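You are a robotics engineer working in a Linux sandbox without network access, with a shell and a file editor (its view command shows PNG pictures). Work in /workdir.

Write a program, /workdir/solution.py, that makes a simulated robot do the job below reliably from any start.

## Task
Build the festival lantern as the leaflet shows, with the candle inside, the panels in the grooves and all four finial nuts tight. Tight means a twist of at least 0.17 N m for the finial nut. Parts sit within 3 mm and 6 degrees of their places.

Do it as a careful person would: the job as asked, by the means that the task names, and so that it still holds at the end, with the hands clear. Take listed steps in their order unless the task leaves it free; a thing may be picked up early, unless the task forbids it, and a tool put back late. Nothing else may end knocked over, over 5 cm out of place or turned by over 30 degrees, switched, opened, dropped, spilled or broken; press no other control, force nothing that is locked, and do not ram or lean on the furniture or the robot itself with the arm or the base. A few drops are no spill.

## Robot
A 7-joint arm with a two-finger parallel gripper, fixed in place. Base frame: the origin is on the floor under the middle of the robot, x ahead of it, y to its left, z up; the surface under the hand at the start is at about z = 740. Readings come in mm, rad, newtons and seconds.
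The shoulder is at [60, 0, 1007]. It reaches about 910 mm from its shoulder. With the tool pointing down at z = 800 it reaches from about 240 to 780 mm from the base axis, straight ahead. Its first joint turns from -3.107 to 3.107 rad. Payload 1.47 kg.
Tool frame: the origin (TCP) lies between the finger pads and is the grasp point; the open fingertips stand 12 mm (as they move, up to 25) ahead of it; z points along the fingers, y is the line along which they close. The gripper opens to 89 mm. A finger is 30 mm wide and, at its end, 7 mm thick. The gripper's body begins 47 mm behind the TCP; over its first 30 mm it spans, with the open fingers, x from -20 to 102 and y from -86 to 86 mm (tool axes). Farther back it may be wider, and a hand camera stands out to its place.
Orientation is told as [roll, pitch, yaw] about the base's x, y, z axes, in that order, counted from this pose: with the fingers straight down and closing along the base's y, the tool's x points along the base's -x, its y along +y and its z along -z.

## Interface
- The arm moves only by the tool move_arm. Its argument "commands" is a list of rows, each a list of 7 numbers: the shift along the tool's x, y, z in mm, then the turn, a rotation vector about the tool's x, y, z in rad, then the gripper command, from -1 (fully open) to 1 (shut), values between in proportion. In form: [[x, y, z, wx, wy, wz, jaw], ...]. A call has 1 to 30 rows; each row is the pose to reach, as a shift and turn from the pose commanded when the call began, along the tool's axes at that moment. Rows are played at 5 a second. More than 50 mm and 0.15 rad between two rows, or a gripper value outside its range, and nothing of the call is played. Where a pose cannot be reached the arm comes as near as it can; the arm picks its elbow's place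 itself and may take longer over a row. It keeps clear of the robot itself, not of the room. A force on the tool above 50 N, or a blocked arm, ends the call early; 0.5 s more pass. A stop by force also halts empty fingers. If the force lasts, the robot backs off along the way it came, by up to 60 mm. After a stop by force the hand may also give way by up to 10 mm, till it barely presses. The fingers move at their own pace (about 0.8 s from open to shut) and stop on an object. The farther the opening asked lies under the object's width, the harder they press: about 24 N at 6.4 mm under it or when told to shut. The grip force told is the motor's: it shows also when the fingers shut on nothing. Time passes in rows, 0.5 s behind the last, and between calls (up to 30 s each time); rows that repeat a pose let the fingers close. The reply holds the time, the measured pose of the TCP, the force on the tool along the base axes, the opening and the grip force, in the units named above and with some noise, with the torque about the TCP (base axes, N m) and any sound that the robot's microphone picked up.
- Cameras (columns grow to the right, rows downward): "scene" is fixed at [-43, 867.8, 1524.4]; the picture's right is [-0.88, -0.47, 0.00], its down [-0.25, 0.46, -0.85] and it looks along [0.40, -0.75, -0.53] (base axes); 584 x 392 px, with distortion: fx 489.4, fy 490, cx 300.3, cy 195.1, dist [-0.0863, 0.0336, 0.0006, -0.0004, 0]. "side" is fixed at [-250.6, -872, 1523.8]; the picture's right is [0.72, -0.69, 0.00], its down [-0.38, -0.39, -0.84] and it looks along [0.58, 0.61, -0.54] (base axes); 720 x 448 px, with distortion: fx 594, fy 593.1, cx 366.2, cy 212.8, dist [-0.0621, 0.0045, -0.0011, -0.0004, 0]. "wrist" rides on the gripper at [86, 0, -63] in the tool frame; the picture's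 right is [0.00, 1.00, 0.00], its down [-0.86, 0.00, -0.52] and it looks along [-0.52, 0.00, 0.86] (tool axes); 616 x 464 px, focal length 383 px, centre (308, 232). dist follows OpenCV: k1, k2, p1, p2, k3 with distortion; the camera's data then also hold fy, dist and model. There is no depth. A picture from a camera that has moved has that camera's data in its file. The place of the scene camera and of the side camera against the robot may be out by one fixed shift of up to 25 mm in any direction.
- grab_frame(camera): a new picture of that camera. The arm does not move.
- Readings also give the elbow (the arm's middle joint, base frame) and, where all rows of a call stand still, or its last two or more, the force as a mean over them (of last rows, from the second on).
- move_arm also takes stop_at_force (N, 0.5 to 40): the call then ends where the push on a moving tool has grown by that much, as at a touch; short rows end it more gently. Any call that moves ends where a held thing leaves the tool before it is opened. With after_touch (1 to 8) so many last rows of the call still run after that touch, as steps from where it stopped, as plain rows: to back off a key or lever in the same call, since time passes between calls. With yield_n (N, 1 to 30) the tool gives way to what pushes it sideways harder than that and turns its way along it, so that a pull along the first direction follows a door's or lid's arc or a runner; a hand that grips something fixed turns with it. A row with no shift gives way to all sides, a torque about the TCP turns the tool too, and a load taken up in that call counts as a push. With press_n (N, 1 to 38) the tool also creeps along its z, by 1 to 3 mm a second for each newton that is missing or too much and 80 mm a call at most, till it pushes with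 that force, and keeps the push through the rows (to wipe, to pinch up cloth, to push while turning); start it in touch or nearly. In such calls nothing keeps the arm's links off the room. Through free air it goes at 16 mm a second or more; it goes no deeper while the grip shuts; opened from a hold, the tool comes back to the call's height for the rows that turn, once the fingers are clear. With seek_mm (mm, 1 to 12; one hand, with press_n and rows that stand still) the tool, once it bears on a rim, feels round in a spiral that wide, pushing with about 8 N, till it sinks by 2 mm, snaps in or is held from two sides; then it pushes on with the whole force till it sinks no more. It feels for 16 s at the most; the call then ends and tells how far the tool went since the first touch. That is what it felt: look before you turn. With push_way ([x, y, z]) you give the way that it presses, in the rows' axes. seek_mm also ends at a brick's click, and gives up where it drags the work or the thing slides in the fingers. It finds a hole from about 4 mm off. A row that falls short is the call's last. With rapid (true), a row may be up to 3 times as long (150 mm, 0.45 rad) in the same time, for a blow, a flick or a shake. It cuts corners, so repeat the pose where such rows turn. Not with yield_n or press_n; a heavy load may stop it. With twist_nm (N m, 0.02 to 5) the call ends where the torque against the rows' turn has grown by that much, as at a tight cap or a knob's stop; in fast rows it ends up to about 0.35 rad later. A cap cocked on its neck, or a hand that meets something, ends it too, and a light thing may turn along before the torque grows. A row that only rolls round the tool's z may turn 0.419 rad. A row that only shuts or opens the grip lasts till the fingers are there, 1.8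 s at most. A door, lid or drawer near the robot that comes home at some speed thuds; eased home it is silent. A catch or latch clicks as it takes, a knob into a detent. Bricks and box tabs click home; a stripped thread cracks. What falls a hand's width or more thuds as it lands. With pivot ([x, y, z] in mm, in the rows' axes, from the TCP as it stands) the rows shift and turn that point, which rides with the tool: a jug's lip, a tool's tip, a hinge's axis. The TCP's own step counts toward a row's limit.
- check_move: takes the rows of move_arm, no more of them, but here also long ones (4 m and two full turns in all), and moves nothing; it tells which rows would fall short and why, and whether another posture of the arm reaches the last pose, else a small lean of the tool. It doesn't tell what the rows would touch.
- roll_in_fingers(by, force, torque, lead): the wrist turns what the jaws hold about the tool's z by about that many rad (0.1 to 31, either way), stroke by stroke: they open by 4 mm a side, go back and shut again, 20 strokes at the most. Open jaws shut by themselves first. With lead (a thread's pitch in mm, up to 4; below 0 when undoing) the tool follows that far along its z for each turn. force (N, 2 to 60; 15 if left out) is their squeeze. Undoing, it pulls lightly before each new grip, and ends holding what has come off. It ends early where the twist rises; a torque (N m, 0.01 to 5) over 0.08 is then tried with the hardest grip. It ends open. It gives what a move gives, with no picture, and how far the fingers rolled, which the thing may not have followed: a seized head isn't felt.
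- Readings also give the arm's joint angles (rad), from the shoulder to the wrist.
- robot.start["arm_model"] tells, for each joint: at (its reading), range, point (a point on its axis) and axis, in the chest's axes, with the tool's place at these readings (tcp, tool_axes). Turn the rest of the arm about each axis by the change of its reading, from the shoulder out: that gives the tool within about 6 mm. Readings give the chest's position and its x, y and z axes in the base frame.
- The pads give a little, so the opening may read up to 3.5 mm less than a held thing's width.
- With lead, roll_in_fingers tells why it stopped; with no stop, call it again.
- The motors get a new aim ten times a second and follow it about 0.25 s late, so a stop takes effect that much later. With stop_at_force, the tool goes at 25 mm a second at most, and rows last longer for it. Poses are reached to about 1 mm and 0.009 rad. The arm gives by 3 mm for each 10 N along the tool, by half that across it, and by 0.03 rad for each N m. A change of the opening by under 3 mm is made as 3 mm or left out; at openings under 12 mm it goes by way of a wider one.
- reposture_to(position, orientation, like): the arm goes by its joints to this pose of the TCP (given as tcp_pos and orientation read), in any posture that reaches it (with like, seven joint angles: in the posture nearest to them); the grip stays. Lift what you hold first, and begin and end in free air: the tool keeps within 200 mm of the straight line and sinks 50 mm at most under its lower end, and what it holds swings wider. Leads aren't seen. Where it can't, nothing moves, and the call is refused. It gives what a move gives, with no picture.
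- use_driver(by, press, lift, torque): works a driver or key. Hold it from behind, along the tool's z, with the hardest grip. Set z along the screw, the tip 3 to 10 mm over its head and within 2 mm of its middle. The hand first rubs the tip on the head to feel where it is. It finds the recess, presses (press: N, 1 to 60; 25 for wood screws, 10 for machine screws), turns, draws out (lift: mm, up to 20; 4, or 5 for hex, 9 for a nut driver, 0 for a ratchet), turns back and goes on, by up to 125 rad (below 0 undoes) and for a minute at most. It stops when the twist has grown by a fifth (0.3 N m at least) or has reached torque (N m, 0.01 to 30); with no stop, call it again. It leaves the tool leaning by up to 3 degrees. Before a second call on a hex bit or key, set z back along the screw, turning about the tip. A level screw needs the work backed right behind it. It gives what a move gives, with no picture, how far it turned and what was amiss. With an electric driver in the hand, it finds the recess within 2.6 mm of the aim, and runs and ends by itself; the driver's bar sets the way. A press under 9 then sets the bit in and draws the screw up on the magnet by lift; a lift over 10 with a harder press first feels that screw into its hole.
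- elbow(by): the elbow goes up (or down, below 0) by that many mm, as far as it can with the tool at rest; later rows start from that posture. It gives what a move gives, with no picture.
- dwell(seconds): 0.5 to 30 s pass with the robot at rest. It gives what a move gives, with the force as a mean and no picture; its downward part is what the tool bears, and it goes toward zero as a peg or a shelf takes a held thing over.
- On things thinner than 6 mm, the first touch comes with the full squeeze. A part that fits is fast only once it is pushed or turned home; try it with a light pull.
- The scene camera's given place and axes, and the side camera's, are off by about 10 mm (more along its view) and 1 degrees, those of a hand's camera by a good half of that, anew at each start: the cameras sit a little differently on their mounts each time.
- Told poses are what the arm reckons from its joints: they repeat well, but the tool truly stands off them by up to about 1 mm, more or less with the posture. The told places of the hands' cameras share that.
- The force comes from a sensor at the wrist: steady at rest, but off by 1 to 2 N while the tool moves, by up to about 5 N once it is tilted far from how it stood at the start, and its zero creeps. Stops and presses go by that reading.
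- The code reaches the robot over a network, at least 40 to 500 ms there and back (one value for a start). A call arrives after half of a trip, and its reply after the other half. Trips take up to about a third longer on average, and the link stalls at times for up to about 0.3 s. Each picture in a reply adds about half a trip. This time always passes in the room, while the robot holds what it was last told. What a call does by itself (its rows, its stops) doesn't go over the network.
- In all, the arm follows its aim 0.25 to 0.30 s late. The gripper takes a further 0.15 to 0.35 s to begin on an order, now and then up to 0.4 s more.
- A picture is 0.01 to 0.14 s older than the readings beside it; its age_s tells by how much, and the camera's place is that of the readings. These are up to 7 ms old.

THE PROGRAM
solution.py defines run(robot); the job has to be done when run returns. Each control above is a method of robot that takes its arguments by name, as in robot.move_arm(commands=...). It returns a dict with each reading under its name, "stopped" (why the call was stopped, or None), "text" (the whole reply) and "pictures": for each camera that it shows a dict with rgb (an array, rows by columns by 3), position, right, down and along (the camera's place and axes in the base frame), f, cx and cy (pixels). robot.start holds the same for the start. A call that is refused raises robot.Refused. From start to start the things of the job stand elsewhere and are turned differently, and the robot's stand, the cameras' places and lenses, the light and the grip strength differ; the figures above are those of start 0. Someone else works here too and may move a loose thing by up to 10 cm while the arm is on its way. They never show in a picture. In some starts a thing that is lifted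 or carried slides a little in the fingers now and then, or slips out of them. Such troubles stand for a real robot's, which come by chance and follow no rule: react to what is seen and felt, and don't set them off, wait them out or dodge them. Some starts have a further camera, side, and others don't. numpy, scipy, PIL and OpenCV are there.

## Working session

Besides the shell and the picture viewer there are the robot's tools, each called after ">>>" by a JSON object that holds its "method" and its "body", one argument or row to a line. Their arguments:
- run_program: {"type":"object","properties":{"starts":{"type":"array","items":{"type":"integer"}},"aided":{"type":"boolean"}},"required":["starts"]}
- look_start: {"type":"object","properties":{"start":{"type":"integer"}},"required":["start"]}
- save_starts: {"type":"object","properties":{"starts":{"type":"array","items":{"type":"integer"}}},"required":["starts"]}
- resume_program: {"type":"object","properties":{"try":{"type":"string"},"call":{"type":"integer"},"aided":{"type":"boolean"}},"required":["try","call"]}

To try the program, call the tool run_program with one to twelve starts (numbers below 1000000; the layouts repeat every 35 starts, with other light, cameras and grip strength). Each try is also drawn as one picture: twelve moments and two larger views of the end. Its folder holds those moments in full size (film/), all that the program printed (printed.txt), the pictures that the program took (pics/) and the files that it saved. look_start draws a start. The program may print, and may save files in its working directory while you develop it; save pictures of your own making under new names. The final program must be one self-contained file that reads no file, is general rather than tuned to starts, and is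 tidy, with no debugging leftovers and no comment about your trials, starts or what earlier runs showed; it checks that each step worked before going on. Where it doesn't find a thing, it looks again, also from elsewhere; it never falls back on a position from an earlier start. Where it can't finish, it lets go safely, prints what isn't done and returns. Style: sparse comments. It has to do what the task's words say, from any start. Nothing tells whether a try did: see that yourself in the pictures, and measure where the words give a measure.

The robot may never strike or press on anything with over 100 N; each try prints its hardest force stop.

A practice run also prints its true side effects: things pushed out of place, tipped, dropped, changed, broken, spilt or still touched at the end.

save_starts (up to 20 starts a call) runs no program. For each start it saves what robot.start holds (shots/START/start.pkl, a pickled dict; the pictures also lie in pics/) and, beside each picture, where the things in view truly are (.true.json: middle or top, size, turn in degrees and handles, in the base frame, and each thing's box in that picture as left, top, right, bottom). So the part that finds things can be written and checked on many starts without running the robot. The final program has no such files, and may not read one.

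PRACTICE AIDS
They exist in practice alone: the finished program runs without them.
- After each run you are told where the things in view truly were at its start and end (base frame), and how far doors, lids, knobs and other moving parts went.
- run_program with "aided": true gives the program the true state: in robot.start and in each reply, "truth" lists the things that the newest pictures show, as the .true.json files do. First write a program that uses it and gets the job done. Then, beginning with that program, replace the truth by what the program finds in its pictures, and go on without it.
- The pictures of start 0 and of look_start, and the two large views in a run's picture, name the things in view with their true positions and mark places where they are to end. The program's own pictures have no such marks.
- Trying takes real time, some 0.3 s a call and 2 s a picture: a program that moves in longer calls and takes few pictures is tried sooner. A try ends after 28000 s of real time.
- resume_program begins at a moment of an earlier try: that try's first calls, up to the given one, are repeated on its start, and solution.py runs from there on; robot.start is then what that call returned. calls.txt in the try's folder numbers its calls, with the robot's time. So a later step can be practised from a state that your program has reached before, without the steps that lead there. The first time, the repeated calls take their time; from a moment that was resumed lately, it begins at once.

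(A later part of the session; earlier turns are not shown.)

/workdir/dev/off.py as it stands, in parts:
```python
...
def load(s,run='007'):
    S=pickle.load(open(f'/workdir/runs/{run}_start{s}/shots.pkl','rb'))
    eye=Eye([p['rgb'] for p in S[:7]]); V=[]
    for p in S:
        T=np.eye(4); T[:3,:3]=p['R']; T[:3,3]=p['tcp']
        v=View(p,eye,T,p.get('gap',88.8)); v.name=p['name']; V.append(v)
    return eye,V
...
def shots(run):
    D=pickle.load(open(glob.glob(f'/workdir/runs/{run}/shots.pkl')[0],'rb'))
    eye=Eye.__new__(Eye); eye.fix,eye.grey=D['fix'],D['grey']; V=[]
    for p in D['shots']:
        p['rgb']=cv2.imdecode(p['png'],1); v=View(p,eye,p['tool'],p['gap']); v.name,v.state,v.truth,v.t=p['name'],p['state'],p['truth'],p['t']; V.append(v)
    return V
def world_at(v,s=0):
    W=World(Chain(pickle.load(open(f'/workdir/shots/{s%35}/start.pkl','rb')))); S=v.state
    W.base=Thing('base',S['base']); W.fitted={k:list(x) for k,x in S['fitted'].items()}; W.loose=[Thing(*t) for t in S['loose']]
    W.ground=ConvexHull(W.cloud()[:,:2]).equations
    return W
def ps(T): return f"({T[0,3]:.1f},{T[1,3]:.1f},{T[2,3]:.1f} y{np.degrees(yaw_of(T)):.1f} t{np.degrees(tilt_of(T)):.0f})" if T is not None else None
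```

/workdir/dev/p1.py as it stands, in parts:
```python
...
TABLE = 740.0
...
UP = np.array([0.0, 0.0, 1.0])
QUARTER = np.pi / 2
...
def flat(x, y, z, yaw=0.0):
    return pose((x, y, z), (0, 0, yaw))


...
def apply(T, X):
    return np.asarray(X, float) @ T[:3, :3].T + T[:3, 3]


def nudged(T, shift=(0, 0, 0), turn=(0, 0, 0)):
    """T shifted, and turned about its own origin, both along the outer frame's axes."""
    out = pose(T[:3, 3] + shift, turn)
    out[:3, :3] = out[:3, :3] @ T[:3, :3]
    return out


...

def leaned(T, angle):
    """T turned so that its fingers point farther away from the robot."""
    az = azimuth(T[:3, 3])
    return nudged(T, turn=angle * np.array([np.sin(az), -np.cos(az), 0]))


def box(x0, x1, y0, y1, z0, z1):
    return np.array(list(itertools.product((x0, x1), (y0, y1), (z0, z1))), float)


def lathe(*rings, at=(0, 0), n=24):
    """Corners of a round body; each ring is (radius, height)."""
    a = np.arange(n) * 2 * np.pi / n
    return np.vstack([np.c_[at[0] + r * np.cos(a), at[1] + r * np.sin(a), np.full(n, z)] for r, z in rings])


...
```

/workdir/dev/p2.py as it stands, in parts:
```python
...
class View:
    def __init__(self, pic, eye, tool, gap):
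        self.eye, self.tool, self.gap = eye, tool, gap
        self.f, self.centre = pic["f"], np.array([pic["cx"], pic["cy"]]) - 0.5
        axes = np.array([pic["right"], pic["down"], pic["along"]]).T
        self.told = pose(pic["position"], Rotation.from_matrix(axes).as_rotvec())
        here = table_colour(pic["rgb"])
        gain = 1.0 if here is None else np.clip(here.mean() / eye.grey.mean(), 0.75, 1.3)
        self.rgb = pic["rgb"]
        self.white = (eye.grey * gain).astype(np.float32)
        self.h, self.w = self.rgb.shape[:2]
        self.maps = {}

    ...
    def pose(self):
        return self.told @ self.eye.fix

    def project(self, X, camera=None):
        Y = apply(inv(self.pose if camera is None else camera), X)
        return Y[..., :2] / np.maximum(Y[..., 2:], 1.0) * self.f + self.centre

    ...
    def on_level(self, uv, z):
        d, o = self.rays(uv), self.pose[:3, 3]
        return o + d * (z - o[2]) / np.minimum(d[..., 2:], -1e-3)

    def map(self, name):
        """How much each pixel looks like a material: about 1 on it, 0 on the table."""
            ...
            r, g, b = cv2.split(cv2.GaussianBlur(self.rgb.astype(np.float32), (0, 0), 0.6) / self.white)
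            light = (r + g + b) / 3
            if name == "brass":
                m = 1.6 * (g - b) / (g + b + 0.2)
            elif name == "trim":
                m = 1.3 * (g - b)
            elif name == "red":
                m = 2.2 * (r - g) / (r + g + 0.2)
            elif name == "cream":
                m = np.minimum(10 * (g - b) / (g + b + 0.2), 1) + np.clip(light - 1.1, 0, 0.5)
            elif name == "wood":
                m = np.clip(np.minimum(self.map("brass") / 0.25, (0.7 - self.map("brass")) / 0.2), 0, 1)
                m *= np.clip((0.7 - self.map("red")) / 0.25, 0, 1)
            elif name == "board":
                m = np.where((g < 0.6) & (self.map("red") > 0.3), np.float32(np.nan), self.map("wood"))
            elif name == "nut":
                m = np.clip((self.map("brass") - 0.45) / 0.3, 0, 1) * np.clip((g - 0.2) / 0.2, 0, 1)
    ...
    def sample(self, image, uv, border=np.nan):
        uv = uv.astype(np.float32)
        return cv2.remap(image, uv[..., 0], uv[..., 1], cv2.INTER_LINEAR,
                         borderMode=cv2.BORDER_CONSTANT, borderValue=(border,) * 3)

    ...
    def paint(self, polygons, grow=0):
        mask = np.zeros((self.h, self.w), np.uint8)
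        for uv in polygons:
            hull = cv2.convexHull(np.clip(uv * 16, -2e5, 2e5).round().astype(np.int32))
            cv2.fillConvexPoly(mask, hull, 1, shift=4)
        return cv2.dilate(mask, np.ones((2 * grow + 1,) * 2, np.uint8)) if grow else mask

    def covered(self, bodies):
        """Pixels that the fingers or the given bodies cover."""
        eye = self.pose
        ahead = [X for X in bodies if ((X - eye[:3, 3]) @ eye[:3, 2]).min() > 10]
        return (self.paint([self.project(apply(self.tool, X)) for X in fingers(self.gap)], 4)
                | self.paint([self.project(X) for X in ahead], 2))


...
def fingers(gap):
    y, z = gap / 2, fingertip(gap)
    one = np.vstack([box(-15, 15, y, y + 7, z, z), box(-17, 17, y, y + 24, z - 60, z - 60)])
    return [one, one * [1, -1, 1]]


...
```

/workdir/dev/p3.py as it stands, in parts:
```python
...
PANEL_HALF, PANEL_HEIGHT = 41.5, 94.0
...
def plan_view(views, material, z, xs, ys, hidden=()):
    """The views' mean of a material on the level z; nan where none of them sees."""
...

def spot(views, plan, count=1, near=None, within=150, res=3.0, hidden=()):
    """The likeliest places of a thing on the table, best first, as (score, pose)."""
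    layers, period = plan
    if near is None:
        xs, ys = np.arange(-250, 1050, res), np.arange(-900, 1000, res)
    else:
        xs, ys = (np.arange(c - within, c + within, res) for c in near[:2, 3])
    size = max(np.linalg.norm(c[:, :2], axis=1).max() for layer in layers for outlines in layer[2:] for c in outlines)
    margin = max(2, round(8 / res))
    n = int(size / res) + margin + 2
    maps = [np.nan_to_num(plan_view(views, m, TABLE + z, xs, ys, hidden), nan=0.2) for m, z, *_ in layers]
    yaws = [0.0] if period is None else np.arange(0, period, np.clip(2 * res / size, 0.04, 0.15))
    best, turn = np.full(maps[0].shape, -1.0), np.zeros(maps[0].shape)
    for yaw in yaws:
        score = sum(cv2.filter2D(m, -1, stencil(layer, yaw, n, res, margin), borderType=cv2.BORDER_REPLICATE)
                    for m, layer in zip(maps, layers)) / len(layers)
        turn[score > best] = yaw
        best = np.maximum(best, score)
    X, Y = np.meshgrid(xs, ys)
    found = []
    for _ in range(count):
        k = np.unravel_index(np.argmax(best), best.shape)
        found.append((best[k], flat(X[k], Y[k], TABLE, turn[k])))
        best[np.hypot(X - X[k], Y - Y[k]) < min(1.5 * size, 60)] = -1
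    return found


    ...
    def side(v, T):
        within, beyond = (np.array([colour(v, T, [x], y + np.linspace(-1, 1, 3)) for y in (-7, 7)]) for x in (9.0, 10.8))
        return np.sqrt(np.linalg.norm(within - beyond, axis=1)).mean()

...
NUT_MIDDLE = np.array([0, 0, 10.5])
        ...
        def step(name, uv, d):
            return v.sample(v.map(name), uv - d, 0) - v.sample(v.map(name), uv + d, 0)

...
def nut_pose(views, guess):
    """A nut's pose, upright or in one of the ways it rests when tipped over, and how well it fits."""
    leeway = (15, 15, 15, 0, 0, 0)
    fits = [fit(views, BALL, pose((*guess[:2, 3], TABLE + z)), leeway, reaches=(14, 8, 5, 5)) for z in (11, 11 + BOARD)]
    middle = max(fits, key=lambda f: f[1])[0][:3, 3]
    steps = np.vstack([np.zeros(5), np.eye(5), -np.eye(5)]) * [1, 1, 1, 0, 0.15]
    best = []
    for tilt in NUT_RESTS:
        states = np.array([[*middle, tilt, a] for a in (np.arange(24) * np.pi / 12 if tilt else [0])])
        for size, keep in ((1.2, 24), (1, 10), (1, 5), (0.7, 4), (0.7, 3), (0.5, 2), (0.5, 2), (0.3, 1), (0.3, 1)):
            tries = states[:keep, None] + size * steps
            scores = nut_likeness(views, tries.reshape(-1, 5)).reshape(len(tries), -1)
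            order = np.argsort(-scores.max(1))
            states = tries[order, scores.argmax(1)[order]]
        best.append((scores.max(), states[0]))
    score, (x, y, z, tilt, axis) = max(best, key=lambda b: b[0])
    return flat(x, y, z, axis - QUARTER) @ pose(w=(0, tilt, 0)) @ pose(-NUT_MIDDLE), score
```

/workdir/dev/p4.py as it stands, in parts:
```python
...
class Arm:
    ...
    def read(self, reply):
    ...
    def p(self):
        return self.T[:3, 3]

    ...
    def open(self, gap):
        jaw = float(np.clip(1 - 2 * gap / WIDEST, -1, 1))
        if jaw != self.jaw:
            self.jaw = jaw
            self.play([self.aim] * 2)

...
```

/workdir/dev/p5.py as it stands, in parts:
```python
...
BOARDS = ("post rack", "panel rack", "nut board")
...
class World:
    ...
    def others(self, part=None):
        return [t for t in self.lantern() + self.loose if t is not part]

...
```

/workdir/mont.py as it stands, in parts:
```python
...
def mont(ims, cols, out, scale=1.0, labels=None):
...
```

```bash
cd /workdir
cat > /tmp/a.py <<'E'
exec(open('/workdir/dev/off.py').read())
V=shots('015_start5')
for i,v in enumerate(V): print(i,v.name,round(v.t),v.state['held'] is not None and v.state['loose'][v.state['held']][0],end=' | ')
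V6=shots('015_start6')
print()
L=[v for v in V6 if v.name=='check_lantern']
print(len(L))
mont([v.rgb for v in L[:12]],4,'/workdir/pics/a.png',0.7)
E
python3 /tmp/a.py; cat mont.py; ls runs; ls runs/014_start0 runs/015_start4
```

```text
0 survey 6 False | 1 survey 10 False | 2 survey 15 False | 3 survey 20 False | 4 survey 25 False | 5 survey 28 False | 6 survey 33 False | 7 find_base 45 False | 8 find_base 50 False | 9 find_base 54 False | 10 find_base 59 False | 11 examine 72 False | 12 examine 76 False | 13 take 83 False | 14 check_lantern 98 candle | 15 examine 117 False | 16 examine 122 False | 17 take 128 False | 18 check_lantern 142 post | 19 examine 162 False | 20 examine 167 False | 21 take 173 False | 22 check_lantern 187 post | 
12
import cv2, numpy as np, sys
def mont(ims, cols, out, scale=1.0, labels=None):
    ims=[cv2.imread(f) if isinstance(f,str) else f for f in ims]
    h=max(i.shape[0] for i in ims); w=max(i.shape[1] for i in ims)
    rows=(len(ims)+cols-1)//cols
    M=np.zeros((rows*h,cols*w,3),np.uint8)
    for k,i in enumerate(ims):
        i=i.copy()
        if labels: cv2.putText(i,str(labels[k]),(3,14),cv2.FONT_HERSHEY_SIMPLEX,0.5,(0,255,0),1)
        M[k//cols*h:k//cols*h+i.shape[0],k%cols*w:k%cols*w+i.shape[1]]=i
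    if scale!=1: M=cv2.resize(M,None,fx=scale,fy=scale,interpolation=cv2.INTER_AREA if scale<1 else cv2.INTER_CUBIC)
    cv2.imwrite(out,M)
if __name__=='__main__':
    f=sys.argv[3:]
    mont(f,int(sys.argv[1]),'/workdir/pics/a.png',float(sys.argv[2]),[x.split('/')[-1][:-4] for x in f])
003_start1
004_start0
005_start0
006_start0
007_start1
007_start13
007_start19
007_start2
007_start23
007_start25
007_start3
007_start33
007_start34
007_start4
007_start6
007_start8
008_start0
009_start0
010_start0
011_start0
012_start0
013_start0
014_start0
015_start1
015_start2
015_start3
015_start4
015_start5
015_start6
016_start6
017_start6
018_start1
runs/014_start0:
calls.txt
film
film.png
log.txt
pics
printed.txt
shots.pkl
solution.py

runs/015_start4:
calls.txt
film
film.png
log.txt
pics
printed.txt
shots.pkl
solution.py
```

```bash
cd /workdir && cat > /tmp/a.py <<'E'
exec(open('/workdir/dev/off.py').read())
V=shots('015_start5'); V6=shots('015_start6')
L=[v for v in V6 if v.name=='check_lantern']
ims=[L[0],L[1],V[22],L[5],L[9],L[10]]
mont([v.rgb[...,::-1] for v in ims],3,'/workdir/pics/a.png',0.9)
E
python3 /tmp/a.py; cat runs/015_start4/log.txt | cut -c1-200 | tail -22; cat runs/014_start0/log.txt | cut -c1-200 | tail -8
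```

```text
[143s]   lower True short 0.2 [469.1 433.2 862.2] [ 0.1 -0.3  0.7] gap 19.9
[143s] in 0.2 bias [0. 0. 0.]
[156s] examine 21 post (91.5,478.0,752.0 y124.5 t0)
[160s]   recheck 22 (91.1,478.3,752.0 y124.5 t0) 0.5
[167s] take post (91.5,478.0,852.0 y124.5 t180) gap 19.9 grip 27.5
[174s]   lantern 23 (404.3,455.1,740.0 y26.7 t0) d0.5 share 0.74/109
[185s]   lower True short -0.6 [383.5 390.4 861.4] [ 1.2 -0.8  1.3] gap 19.9
[185s] in -0.6 bias [0. 0. 0.]
[197s] examine 25 post (189.4,461.0,752.0 y36.5 t0)
[202s]   recheck 26 (188.8,460.9,752.0 y36.5 t0) 0.6
[208s] take post (189.4,461.0,852.0 y126.5 t180) gap 19.9 grip 27.8
[216s]   lantern 27 (403.7,455.0,740.0 y26.7 t0) d0.7 share 0.80/163
[227s]   lower True short -0.3 [339.8 476.1 861.7] [-0.5 -0.6  0.8] gap 19.9
[227s] in -0.3 bias [0. 0. 0.]
[239s] examine 29 post (149.3,518.1,752.0 y-55.5 t0)
[244s]   recheck 30 (148.4,518.3,752.0 y-55.5 t0) 0.9
[250s] take post (149.3,518.1,852.0 y124.5 t180) gap 19.9 grip 27.7
[256s] swing: the held thing left the tool; the commanded pose is now the measured one None
[256s] !! SETBACK in travel the post has left the fingers (386.1,528.5,1013.1 y41.8 t180) gap 0.0
[283s]   lantern 37 (404.4,454.6,740.0 y26.5 t0) d0.1 share 0.92/543
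[283s] survey 37 base (404.3,454.6,740.0 y26.7 t0) [('leaflet', 590, 428), ('roof', 353, 681), ('post rack', 140, 468), ('nut board', 572, 57), ('panel rack', 521, 273), ('panel', 562, 336), ('panel',
[283s] !! SETBACK in install no post is to be seen (367.1,-287.0,1179.8 y-42.9 t149) gap 88.9
[475s] survey 64 base (531.7,-158.2,740.0 y25.1 t0) [('leaflet', 722, -152), ('roof', 608, 42), ('post rack', 395, 198), ('nut board', 482, -459), ('panel rack', 494, -363), ('post', 402, 247), ('pane
[492s] !! SETBACK in examine the post isn't where it was (402.3,246.7,942.2 y35.8 t180) gap 88.8
[524s]   lantern 73 (532.0,-158.3,740.0 y25.2 t0) d0.4 share 0.84/425
[524s] survey 73 base (531.7,-158.2,740.0 y25.1 t0) [('leaflet', 722, -152), ('roof', 608, 42), ('post rack', 395, 198), ('nut board', 479, -459), ('panel rack', 494, -360), ('post', 388, 149), ('pane
[539s] !! SETBACK in examine the post isn't where it was (387.8,149.3,941.8 y24.5 t180) gap 88.8
[567s]   lantern 82 (532.5,-158.4,740.0 y25.2 t0) d0.9 share 0.90/337
[567s] survey 82 base (531.7,-158.2,740.0 y25.1 t0) [('leaflet', 722, -152), ('roof', 608, 42), ('post rack', 395, 201), ('nut board', 482, -459), ('panel rack', 494, -363), ('post', 388, 152), ('post
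[582s] !! SETBACK in examine the post isn't where it was (387.7,152.4,942.1 y24.9 t180) gap 88.8
```

View /workdir/pics/a.png

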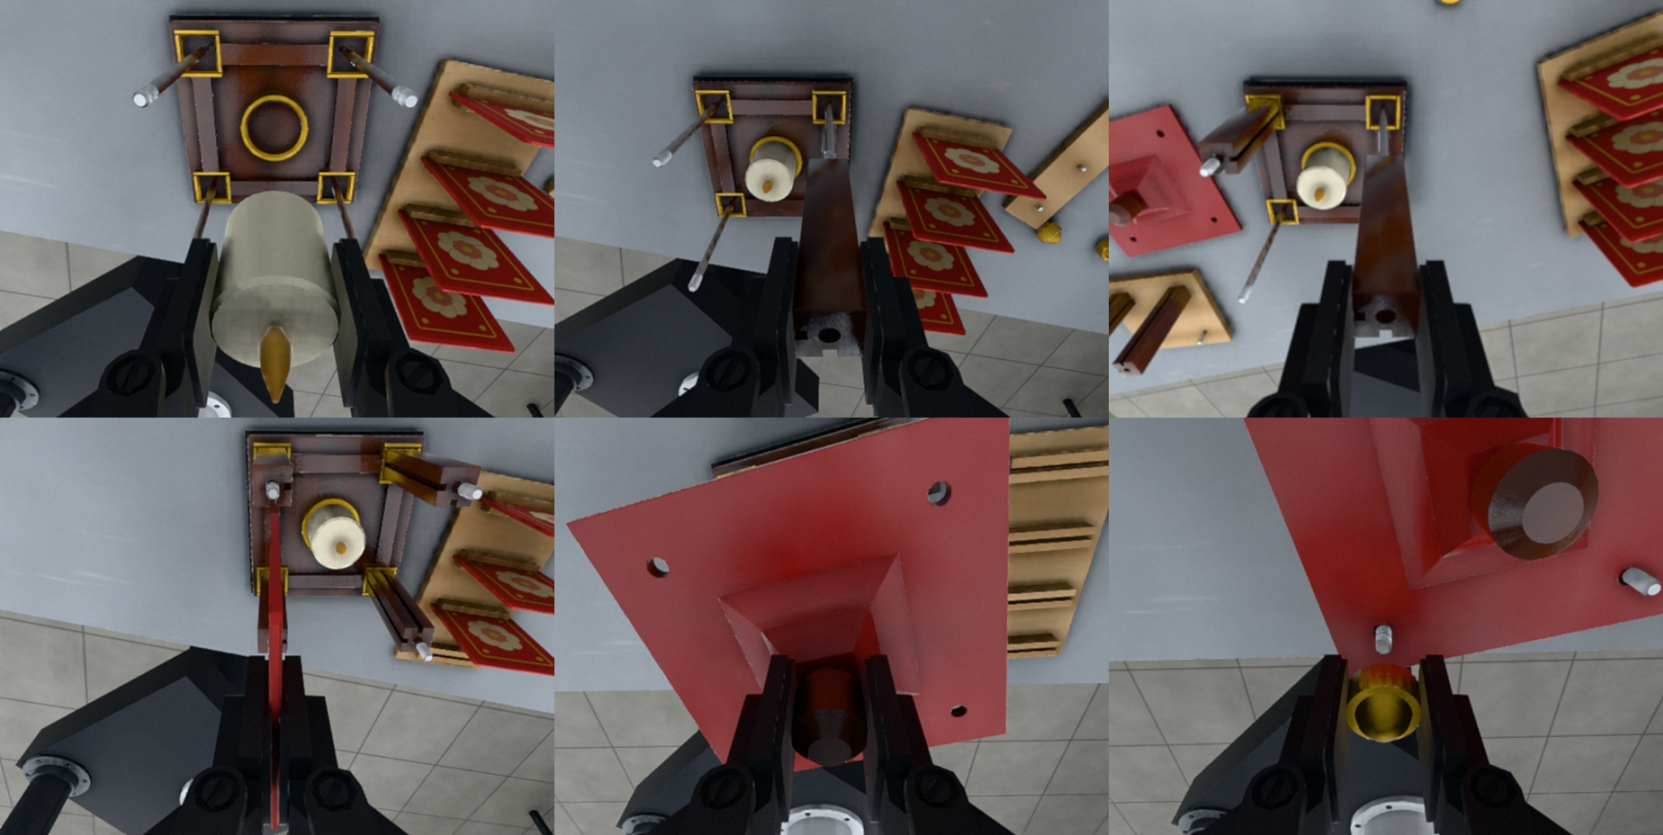

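```bash
cd /workdir && cut -c1-330 runs/017_start6/printed.txt | tail -30; cut -c1-250 runs/015_start6/log.txt | grep -n -i -E "roll|twist|height|SETBACK" | tail -24; cat dev/x6.py
```

```text
19 5.9 0.006 [-0.04, 0.02, 0.05, 0.01, -0.01] 23.6 
20 4.2 -0.002 [0.01, 0.02, -0.04, 0.03, -0.03] 23.6 [115.0, 145.0]
21 2.4 0.008 [0.07, 0.0, -0.01, -0.05, 0.03] 23.6 
22 0.6 0.004 [0.0, 0.03, 0.06, -0.02, -0.05] 23.6 [115.0, 142.0]
23 -1.1 0.022 [0.1, -0.03, 0.0, 0.04, 0.0] 23.6 
24 -2.8 0.018 [0.06, 0.03, -0.02, 0.04, -0.02] 23.6 [115.0, 138.0]
25 -4.5 0.082 [0.11, 0.07, 0.07, 0.1, 0.06] 23.6 
26 -6.3 0.07 [0.14, 0.05, 0.09, 0.07, 0.0] 23.6 [115.0, 134.0]
27 -7.9 0.096 [0.16, 0.14, 0.01, 0.05, 0.12] 23.6 
28 -9.9 0.1 [0.18, 0.14, 0.02, 0.13, 0.03] 23.6 [115.0, 130.0]
29 -11.2 0.132 [0.21, 0.1, 0.06, 0.16, 0.13] 23.6 
30 -13.2 0.146 [0.21, 0.17, 0.11, 0.15, 0.09] 23.6 [115.0, 127.0]
31 -14.6 0.124 [0.23, 0.15, 0.04, 0.16, 0.04] 23.6 
32 -16.4 0.124 [0.21, 0.16, 0.05, 0.14, 0.06] 23.6 [115.0, 123.0]
33 -18.4 0.122 [0.22, 0.13, 0.08, 0.1, 0.08] 23.6 
34 -19.7 0.112 [0.25, 0.07, 0.12, 0.1, 0.02] 23.6 [115.0, 123.0]
35 -21.6 0.064 [0.11, 0.07, 0.04, 0.06, 0.04] 23.6 
36 -23.3 0.06 [0.15, 0.07, 0.06, 0.02, 0.0] 23.9 [115.0, 122.0]
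37 -25.3 0.078 [0.18, 0.05, 0.03, 0.02, 0.11] 23.9 
38 -26.8 0.052 [0.14, 0.11, 0.03, 0.01, -0.03] 23.9 [115.0, 122.0]
39 -28.5 0.038 [0.16, 0.07, 0.06, -0.05, -0.05] 23.9 
40 -30.3 -0.004 [0.14, 0.0, -0.01, -0.06, -0.09] 23.9 [115.0, 122.0]
41 -32.0 0.026 [0.12, 0.03, 0.0, -0.02, 0.0] 23.9 
42 -33.8 -0.022 [0.08, 0.01, -0.1, -0.07, -0.03] 23.9 [115.0, 122.0]
43 -35.8 -0.03 [0.07, -0.07, -0.05, -0.02, -0.08] 23.6 
44 -37.3 -0.038 [0.05, 0.02, -0.04, -0.12, -0.1] 23.6 [115.0, 122.0]
45 -39.1 -0.028 [0.01, -0.01, -0.01, -0.13, 0.0] 23.6 
0.22 the twist at the wrist rose to the torque asked for 0.367 2 None 13 [115.0, 122.0] ['mean force', 'fingers rolled', 'strokes']
0.3 the twist at the wrist rose to the torque asked for 0.367 2 None 13 [115.0, 122.0] ['mean force', 'fingers rolled', 'strokes']
0.6 None 1.501 2 None 8 [115.0, 121.0] ['mean force', 'fingers rolled', 'strokes']
93:[757s] roll 18.5 [315.2 275.3 899.1] None None
94:[828s] roll 18.85 [315.1 274.8 896.5] None None
95:[849s] roll 0.0 [315.3 274.8 896.7] the arm has no room for the strokes None
96:[854s] twist None [0.0, -0.08, 0.01] 28.2
97:[855s] !! SETBACK in check_nut the nut isn't tight (315.3,274.9,896.8 y-154.2 t180) gap 36.0
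110:[1016s] roll 18.5 [446.7 307.  899.3] None None
111:[1086s] roll 18.326 [446.7 306.3 896.6] None None
112:[1105s] roll 0.698 [446.3 306.5 897.1] the twist at the wrist rose to the torque asked for None
113:[1114s] twist None [0.02, -0.2, 0.03] 28.1
114:[1117s] !! SETBACK in check_nut the nut isn't tight (446.7,307.2,895.7 y21.4 t180) gap 36.4
def run(robot):
    x=X(robot,6); A,look=x.A,x.look
    A.jaw=1-2*A.gap/WIDEST
    def nuts():
        look('n'); return [q['yaw'] for q in x.truth if (q['name']=='finial nut' and q['centre'][2]>800)]
    def yaw(): return round(np.degrees(yaw_of(A.T)),1)
    nuts(); print([q for q in x.truth if q['name']=='finial nut'][-1])
    home=A.aim; A.open(0)
    for k in range(1,46):
        T=home@flat(0,0,0,0.03*k); tq=[]
        for j in range(1 if k<18 else 5):
            A.play([T]); tq.append(A.reply['wrist_torque'][2])
        if k>=18 or k%4==0: print(k,yaw(),np.round(np.mean(tq),3),tq,A.gap,nuts() if k%2==0 else '')
    A.open(36); A.follow([home])
    for tq in (0.22,0.3,0.6):
        t0=A.reply['time_s']; r=A.roll(1.5,force=15,torque=tq,lead=1.0); print(tq,r,A.reply['fingers rolled'],A.reply['strokes'],A.reply.get('sound'),round(A.reply['time_s']-t0),nuts(),[k for k in A.reply if k not in robot.start]); A.follow([home])
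```

```bash
cd /workdir && cat > /tmp/a.py <<'E'
exec(open('/workdir/dev/off.py').read())
V=shots('014_start0'); W=shots('015_start4')
print([(i,v.name,round(v.t)) for i,v in enumerate(V) if i>26])
print([(i,v.name,round(v.t)) for i,v in enumerate(W) if i>28])
ims=[V[33],V[34],V[35],V[42],W[31],W[32]]
mont([v.rgb[...,::-1] for v in ims],3,'/workdir/pics/a.png',0.9)
E
python3 /tmp/a.py
```

```text
[(27, 'examine', 278), (28, 'examine', 283), (29, 'take', 291), (30, 'survey', 311), (31, 'survey', 315), (32, 'survey', 318), (33, 'survey', 322), (34, 'survey', 326), (35, 'survey', 329), (36, 'survey', 333), (37, 'examine', 343), (38, 'examine', 348), (39, 'survey', 354), (40, 'survey', 359), (41, 'survey', 363), (42, 'survey', 367), (43, 'survey', 371), (44, 'survey', 376), (45, 'survey', 380), (46, 'examine', 390), (47, 'examine', 395), (48, 'survey', 399), (49, 'survey', 404), (50, 'survey', 409), (51, 'survey', 414), (52, 'survey', 420), (53, 'survey', 423), (54, 'survey', 427), (55, 'examine', 437), (56, 'examine', 442), (57, 'survey', 448), (58, 'survey', 451), (59, 'survey', 457), (60, 'survey', 462), (61, 'survey', 465), (62, 'survey', 470), (63, 'survey', 475), (64, 'examine', 487), (65, 'examine', 492), (66, 'survey', 498), (67, 'survey', 501), (68, 'survey', 506), (69, 'survey', 511), (70, 'survey', 515), (71, 'survey', 519), (72, 'survey', 524), (73, 'examine', 534), (74, 'examine', 539), (75, 'survey', 544), (76, 'survey', 547), (77, 'survey', 550), (78, 'survey', 555), (79, 'survey', 558), (80, 'survey', 562), (81, 'survey', 567), (82, 'examine', 577), (83, 'examine', 582)]
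[(29, 'take', 244), (30, 'survey', 262), (31, 'survey', 265), (32, 'survey', 268), (33, 'survey', 272), (34, 'survey', 276), (35, 'survey', 278), (36, 'survey', 283)]
```

View /workdir/pics/a.png

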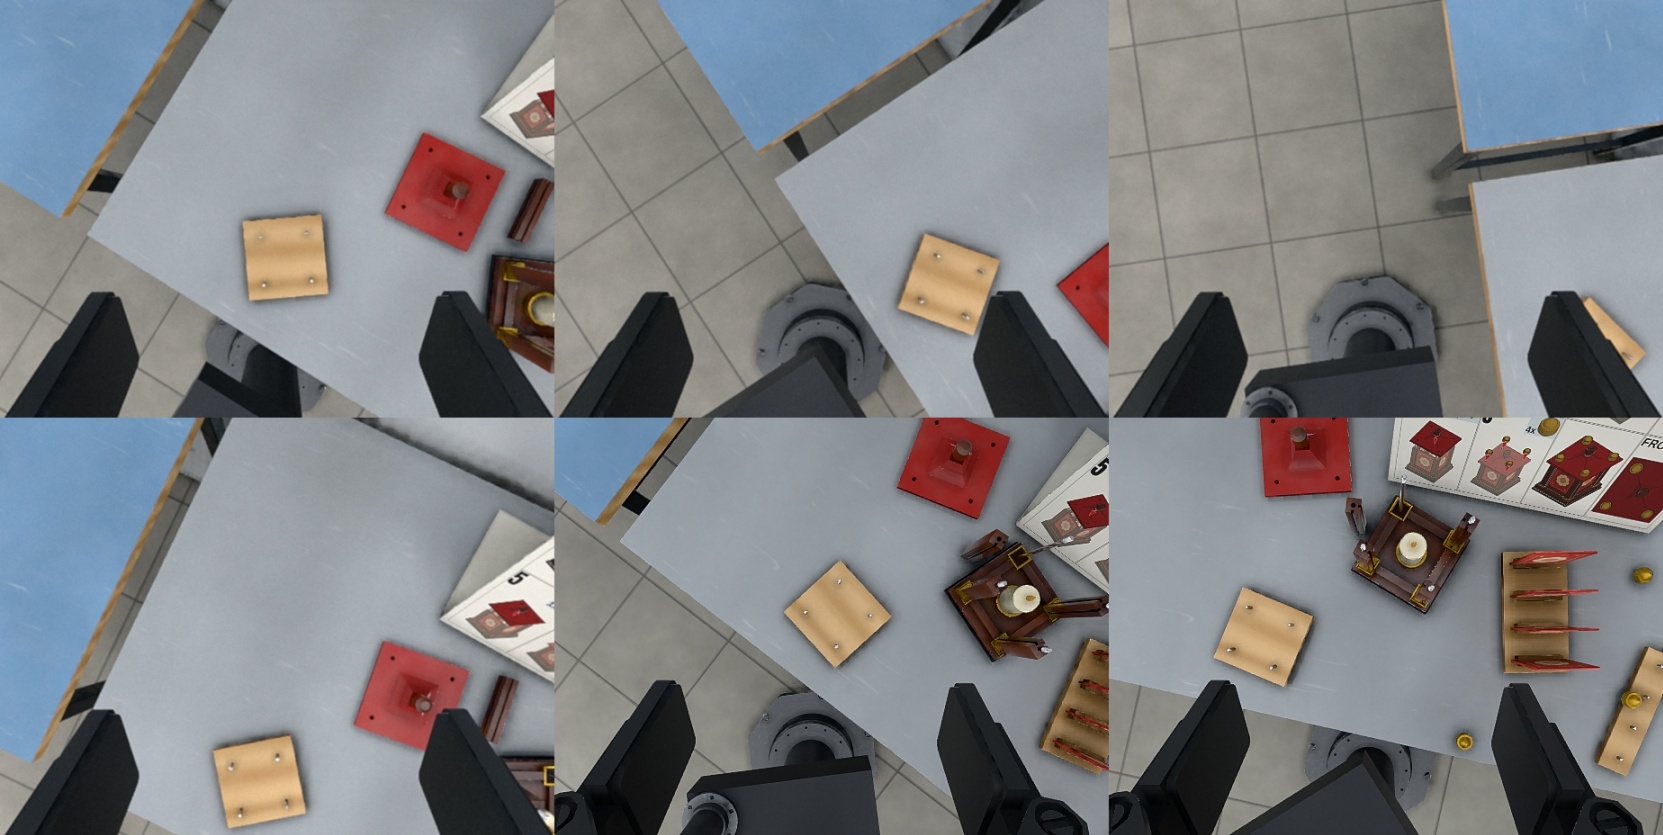

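```bash
cd /workdir && cat > /tmp/a.py <<'E'
exec(open('/workdir/dev/off.py').read())
V=shots('014_start0'); W=shots('015_start4'); U=shots('015_start6'); Q=shots('015_start2'); R=shots('015_start3')
def maps(v):
    r,g,b=cv2.split(cv2.GaussianBlur(v.rgb.astype(np.float32),(0,0),0.6)/v.white)
    sc=np.clip((r-g-0.3)/0.2,0,1)
    br=np.clip((0.8-g)/0.3,0,1)*np.clip((r-b)/(r+b+0.1)/0.08,0,1)*(1-sc)*np.clip((0.55-1.6*(g-b)/(g+b+0.2))/0.15,0,1)
    return np.dstack([br,np.clip(v.map('wax'),0,1),sc])
ims=[]
for v in [V[33],W[32],[v for v in U if v.name=='examine'][2],[v for v in U if v.name=='examine'][12],Q[4],R[3]]:
    ims+=[v.rgb[...,::-1],(maps(v)*255).astype(np.uint8)]
mont(ims,4,'/workdir/pics/a.png',0.75)
E
python3 /tmp/a.py
```

```text
(no output)
```

View /workdir/pics/a.png

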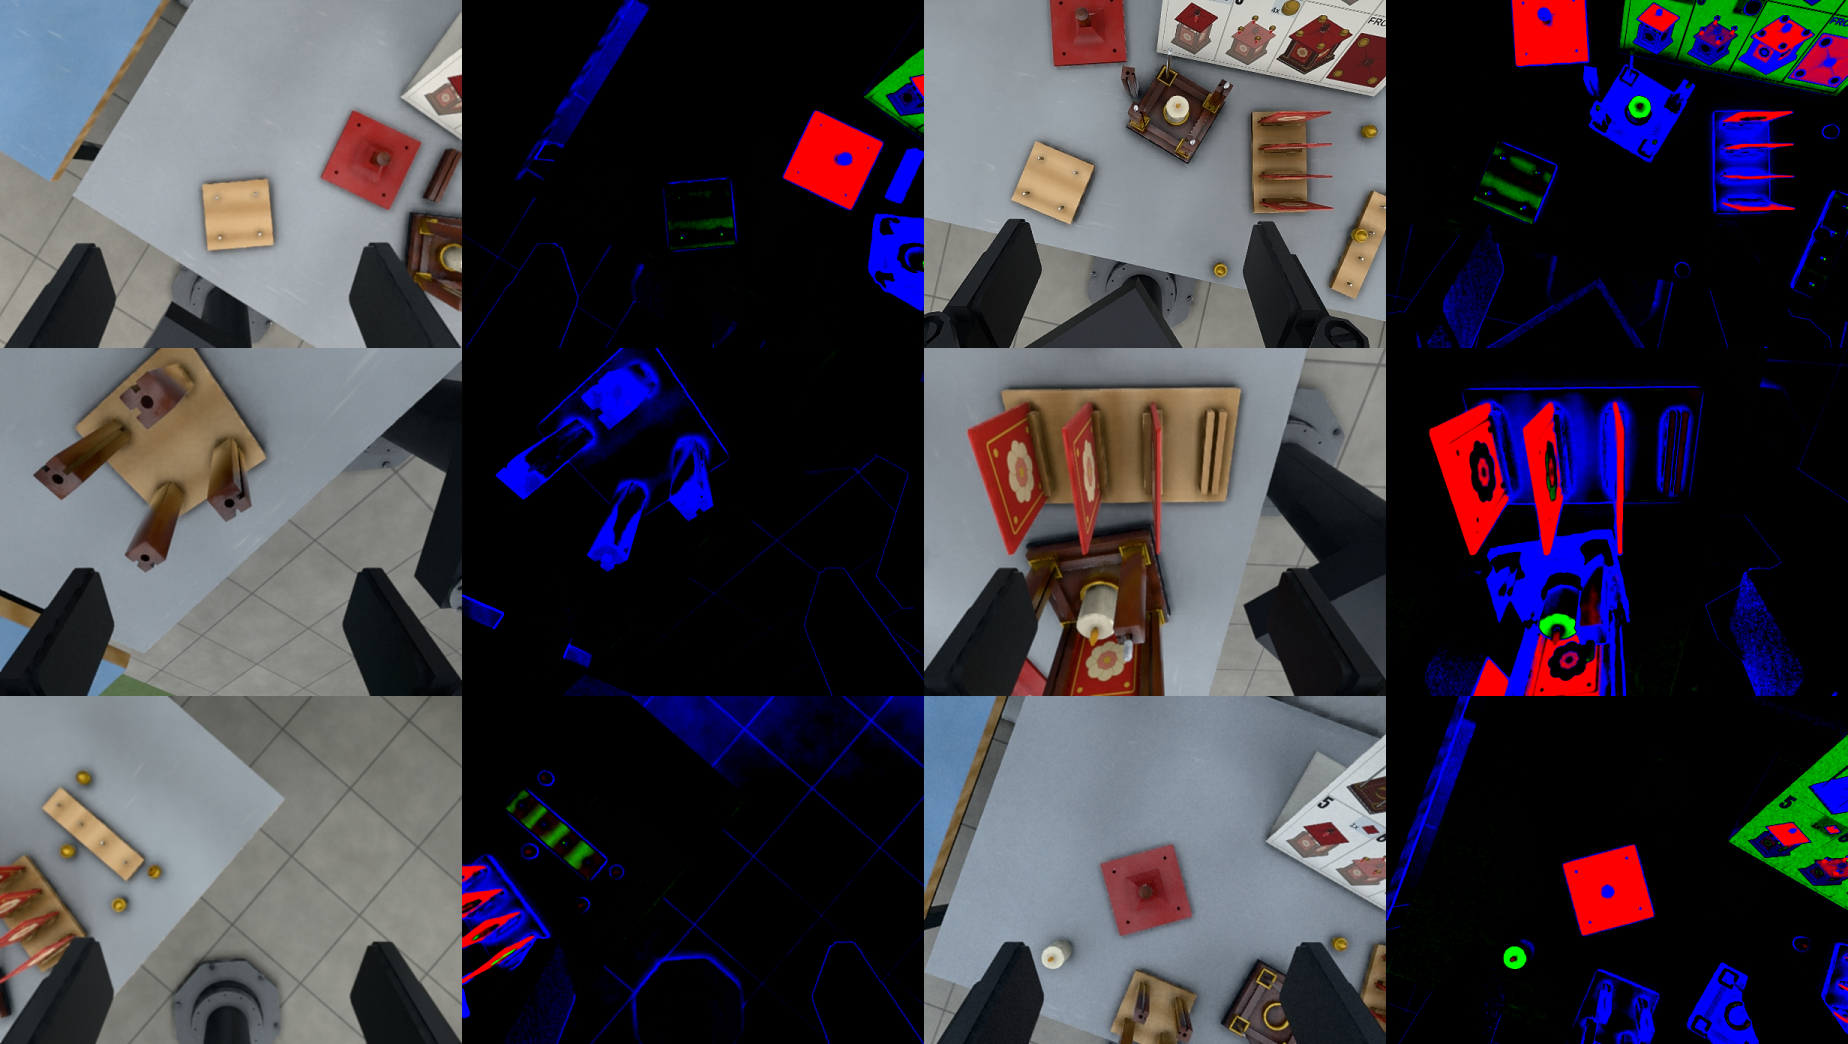

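```bash
cd /workdir && mkdir -p dev/old && cp dev/p[1-6].py dev/dbg.py dev/old/
python3 - <<'E'
import re
def sub(f,a,b,n=1):
    s=open(f).read(); assert s.count(a)>=1,(f,a); open(f,'w').write(s.replace(a,b) if n==0 else s.replace(a,b,n))
p1,p2,p3,p4=[f'/workdir/dev/p{i}.py' for i in (1,2,3,4)]
sub(p1,'''def leaned(T, angle):''','''def backed(T, distance):
    """The tool pose T drawn back upward, square to the line along which the fingers close."""
    way = UP - T[2, 1] * T[:3, 1]
    return nudged(T, distance * way / np.linalg.norm(way))


def leaned(T, angle):''')
sub(p2,'''    def __init__(self, pic, eye, tool, gap):
        self.eye, self.tool, self.gap = eye, tool, gap
''','''    """A picture, with the bodies of the fingers and of what they hold."""

    def __init__(self, pic, eye, hand):
        self.eye, self.hand = eye, hand
''')
sub(p2,'''        """Pixels that the fingers or the given bodies cover."""''','''        """Pixels that the hand or the given bodies cover."""''')
sub(p2,'''        return (self.paint([self.project(apply(self.tool, X)) for X in fingers(self.gap)], 4)
                | self.paint([self.project(X) for X in ahead], 2))''','''        return self.paint(map(self.project, self.hand), 4) | self.paint(map(self.project, ahead), 2)''')
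sub(p2,'''            elif name == "cream":''','''            elif name == "scarlet":
                m = np.clip((r - g - 0.3) / 0.2, 0, 1)
            elif name == "brown":
                m = np.clip((0.8 - g) / 0.3, 0, 1) * np.clip(12 * (r - b) / (r + b + 0.1), 0, 1) * (1 - self.map("scarlet"))
            elif name == "ivory":
                m = np.clip(np.minimum.reduce([self.map("brass") / 0.05, (0.32 - self.map("brass")) / 0.08, (g - 0.5) / 0.2]), 0, 1)
            elif name == "cream":''')
sub(p3,'''def spot(views, plan, count=1, near=None, within=150, res=3.0, hidden=()):
    """The likeliest places of a thing on the table, best first, as (score, pose)."""''','''def spot(views, plan, count=1, near=None, within=150, res=3.0, hidden=(), floor=TABLE):
    """The likeliest places of a thing that stands on a level floor, best first, as (score, pose)."""''')
sub(p3,"plan_view(views, m, TABLE + z, xs, ys, hidden)","plan_view(views, m, floor + z, xs, ys, hidden)")
sub(p3,"flat(X[k], Y[k], TABLE, turn[k])","flat(X[k], Y[k], floor, turn[k])")
sub(p3,'''pose((*guess[:2, 3], TABLE + z)), leeway''','''pose(guess[:3, 3] + z * UP), leeway''')
sub(p3,'''    return flat(x, y, z, axis - QUARTER) @ pose(w=(0, tilt, 0)) @ pose(-NUT_MIDDLE), score
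''','''    return flat(x, y, z, axis) @ pose(w=(tilt, 0, 0)) @ pose(-NUT_MIDDLE), score


def border(u, v, n):
    """Points round a rectangle with the half sides u and v, n to a side."""
    t = np.linspace(-1, 1, n, endpoint=False)[:, None]
    return np.vstack([side * (a + t * b) for side in (1, -1) for a, b in ((np.array(u), v), (np.array(v), np.negative(u)))])


# Points of each part that show a material from whatever side it is seen.
PROBES = {
    "candle": {"ivory": lathe((18, 1), (18, 45), n=14), "brass": lathe((0.5, 55), (0.5, 60), n=2)},
    "post": {"brown": np.vstack([box(-9, 9, -9, 9, z, 100 - z) for z in (1, 15, 29, 43)])},
    "panel": {"scarlet": border((40, 0, 0), (0, 0, 45.5), 8) + (0, 0, PANEL_HEIGHT / 2)},
    "roof": {"scarlet": border((67.5, 0, 0), (0, 67.5, 0), 7) + (0, 0, 3), "brown": lathe((6, 48), n=6)},
}
UNSURE = 0.4


class Search:
    """Finds a part in any pose by where the views show its colours.

    Bodies `alike` have these colours too; bodies `before` may hide it.
    """

    def __init__(self, kind, views, alike, before):
        self.views, self.probes = views, PROBES[kind]
        self.points = np.vstack(list(self.probes.values()))
        self.middle = (self.points.min(0) + self.points.max(0)) / 2
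        self.rests = {"roof": [0], "panel": [QUARTER]}.get(kind, [0, QUARTER])
        self.maps = [{material: np.where(v.covered(alike) > 0, np.float32(0),
                                         np.maximum(np.clip(v.map(material), 0, 1), np.float32(UNSURE) * v.covered(before)) - np.float32(UNSURE))
                      for material in self.probes} for v in views]

    def scores(self, R, middles):
        total, seen = 0, 0.5 * len(self.points)
        for material, X in self.probes.items():
            X = (X - self.middle) @ R.transpose(0, 2, 1) + middles[:, None]
            for v, maps in zip(self.views, self.maps):
                level = v.sample(maps[material], v.project(X))
                total, seen = total + np.nansum(level, 1), seen + np.isfinite(level).sum(1)
        return total / seen / (1 - UNSURE)

    def score(self, T):
        return self.scores(T[None, :3, :3], apply(T, self.middle)[None])[0]

    def best(self, allowed):
        """The likeliest pose whose middle is `allowed`, its score, and whether it lies squarely on the table."""
        rng = np.random.default_rng(0)
        seeds = []
        for v, maps in zip(self.views, self.maps):
            uv = np.argwhere(maps[next(iter(self.probes))] > 0.3)[:, ::-1]
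            if len(uv):
                heights = TABLE + 130 * rng.random((1500, 1)) ** 4
                seeds.append(v.on_level(rng.choice(uv, 1500), heights))
        seeds = np.vstack([np.zeros((0, 3))] + seeds)
        seeds = seeds[allowed(seeds)]
        if len(seeds) < 20:
            return None, 0.0, False
        found = [self.climb(rng, rng.choice(seeds, 4000), rest, allowed) for rest in (*self.rests, None)]
        k = np.argmax([score + 0.05 * (j < len(self.rests)) for j, (_, score) in enumerate(found)])
        return *found[k], k < len(self.rests)

    def climb(self, rng, seeds, rest, allowed):
        """Improves many random poses round the seeds step by step. With a rest, they keep that tilt, on the table."""
        free = np.array([1, 1, 1] if rest is None else [0, 0, 1])
        turns = Rotation.from_rotvec(rng.uniform(-np.pi, np.pi, (len(seeds), 3)) * free)
        R = (turns * Rotation.from_rotvec((rest or 0, 0, 0))).as_matrix()[:, None]
        middles = seeds[:, None] - R @ (self.points[0] - self.middle) * rng.uniform(-0.6, 0.6, (len(seeds), 1, 1))
        for size, keep in zip(np.geomspace(14, 0.3, 22), np.geomspace(120, 3, 22).astype(int)):
            standing = TABLE + 1 - (R[:, :, 2] @ (self.points - self.middle).T).min(2)
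            middles[..., 2] = np.maximum(middles[..., 2], standing) if rest is None else standing
            scores = self.scores(R.reshape(-1, 3, 3), middles.reshape(-1, 3)) - ~allowed(middles.reshape(-1, 3))
            scores = scores.reshape(len(R), -1)
            order = np.argsort(-scores.max(1))[:keep]
            R, middles = (a[order, scores.argmax(1)[order]] for a in (R, middles))
            best = pose(middles[0], Rotation.from_matrix(R[0]).as_rotvec()) @ pose(-self.middle), scores.max()
            steps = size * rng.normal(size=(keep, 600 // keep + 10, 6)) * rng.random((keep, 600 // keep + 10, 1))
            steps[:, 0] = 0
            turns = Rotation.from_rotvec((steps[..., 3:] * free / 35).reshape(-1, 3)).as_matrix()
            R, middles = turns.reshape(keep, -1, 3, 3) @ R[:, None], middles[:, None] + steps[..., :3]
        return best
''')
# offline helpers
off='/workdir/dev/off.py'
sub(off,"v=View(p,eye,T,p.get('gap',88.8))","v=View(p,eye,[apply(T,X) for X in fingers(p.get('gap',88.8))]); v.tool=T")
sub(off,"v=View(p,eye,p['tool'],p['gap'])","v=View(p,eye,p.get('hand') or [apply(p['tool'],X) for X in fingers(p['gap'])]); v.tool,v.gap=p['tool'],p['gap']")
E
cat > /tmp/a.py <<'E'
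exec(open('/workdir/dev/off.py').read())
import time
for run,s,idx in (('014_start0',0,range(30,37)),('015_start4',4,range(30,37))):
    V=shots(run); vs=[V[i] for i in idx]; W=world_at(V[29],s)
    W.loose=[t for t in W.loose if t.kind!='post']
    for kind,al in (('post',('base','post','panel rack','leaflet','roof')),('panel',('panel','roof','leaflet')),('candle',('candle','leaflet')),('roof',('panel','roof','leaflet'))):
        t0=time.time()
        alike=[X for t in W.others() if t.kind in al for X in t.bodies]; before=[X for t in W.others() if t.kind not in BOARDS for X in t.bodies]
        S=Search(kind,vs,alike,before)
        T,sc,rest=S.best(lambda P:(P[:,:2]@W.ground[:,:2].T+W.ground[:,2]).max(1)<150)
        print(run,kind,ps(T),None if T is None else apply(T,S.middle),round(sc,2),rest,round(time.time()-t0,1))
E
python3 /tmp/a.py
```

```text
014_start0 post (699.7,-72.8,750.0 y-83.4 t90) [650.03 -78.53 750.  ] 0.72 True 0.6
014_start0 panel (468.0,-364.6,762.1 y-91.5 t5) [ 466.18 -361.3   808.9 ] 0.06 False 0.4
014_start0 candle (245.2,-431.8,758.5 y-10.1 t90) [ 239.81 -461.78  758.55] 0.7 True 0.7
014_start0 roof (492.2,-387.7,816.0 y179.0 t100) [ 492.88 -362.58  811.66] 0.02 False 0.4
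015_start4 post (362.8,532.1,847.5 y-97.8 t173) [361.26 538.38 797.93] 0.57 False 0.5
015_start4 panel (401.7,-28.9,741.0 y105.2 t90) [447.03 -16.61 741.  ] -0.26 True 0.4
015_start4 candle (508.9,-198.5,758.5 y-114.6 t90) [ 481.14 -185.79  758.55] 0.75 True 0.7
015_start4 roof (491.9,78.6,809.9 y163.7 t66) [499.47 100.58 820.32] -0.21 False 0.4
```

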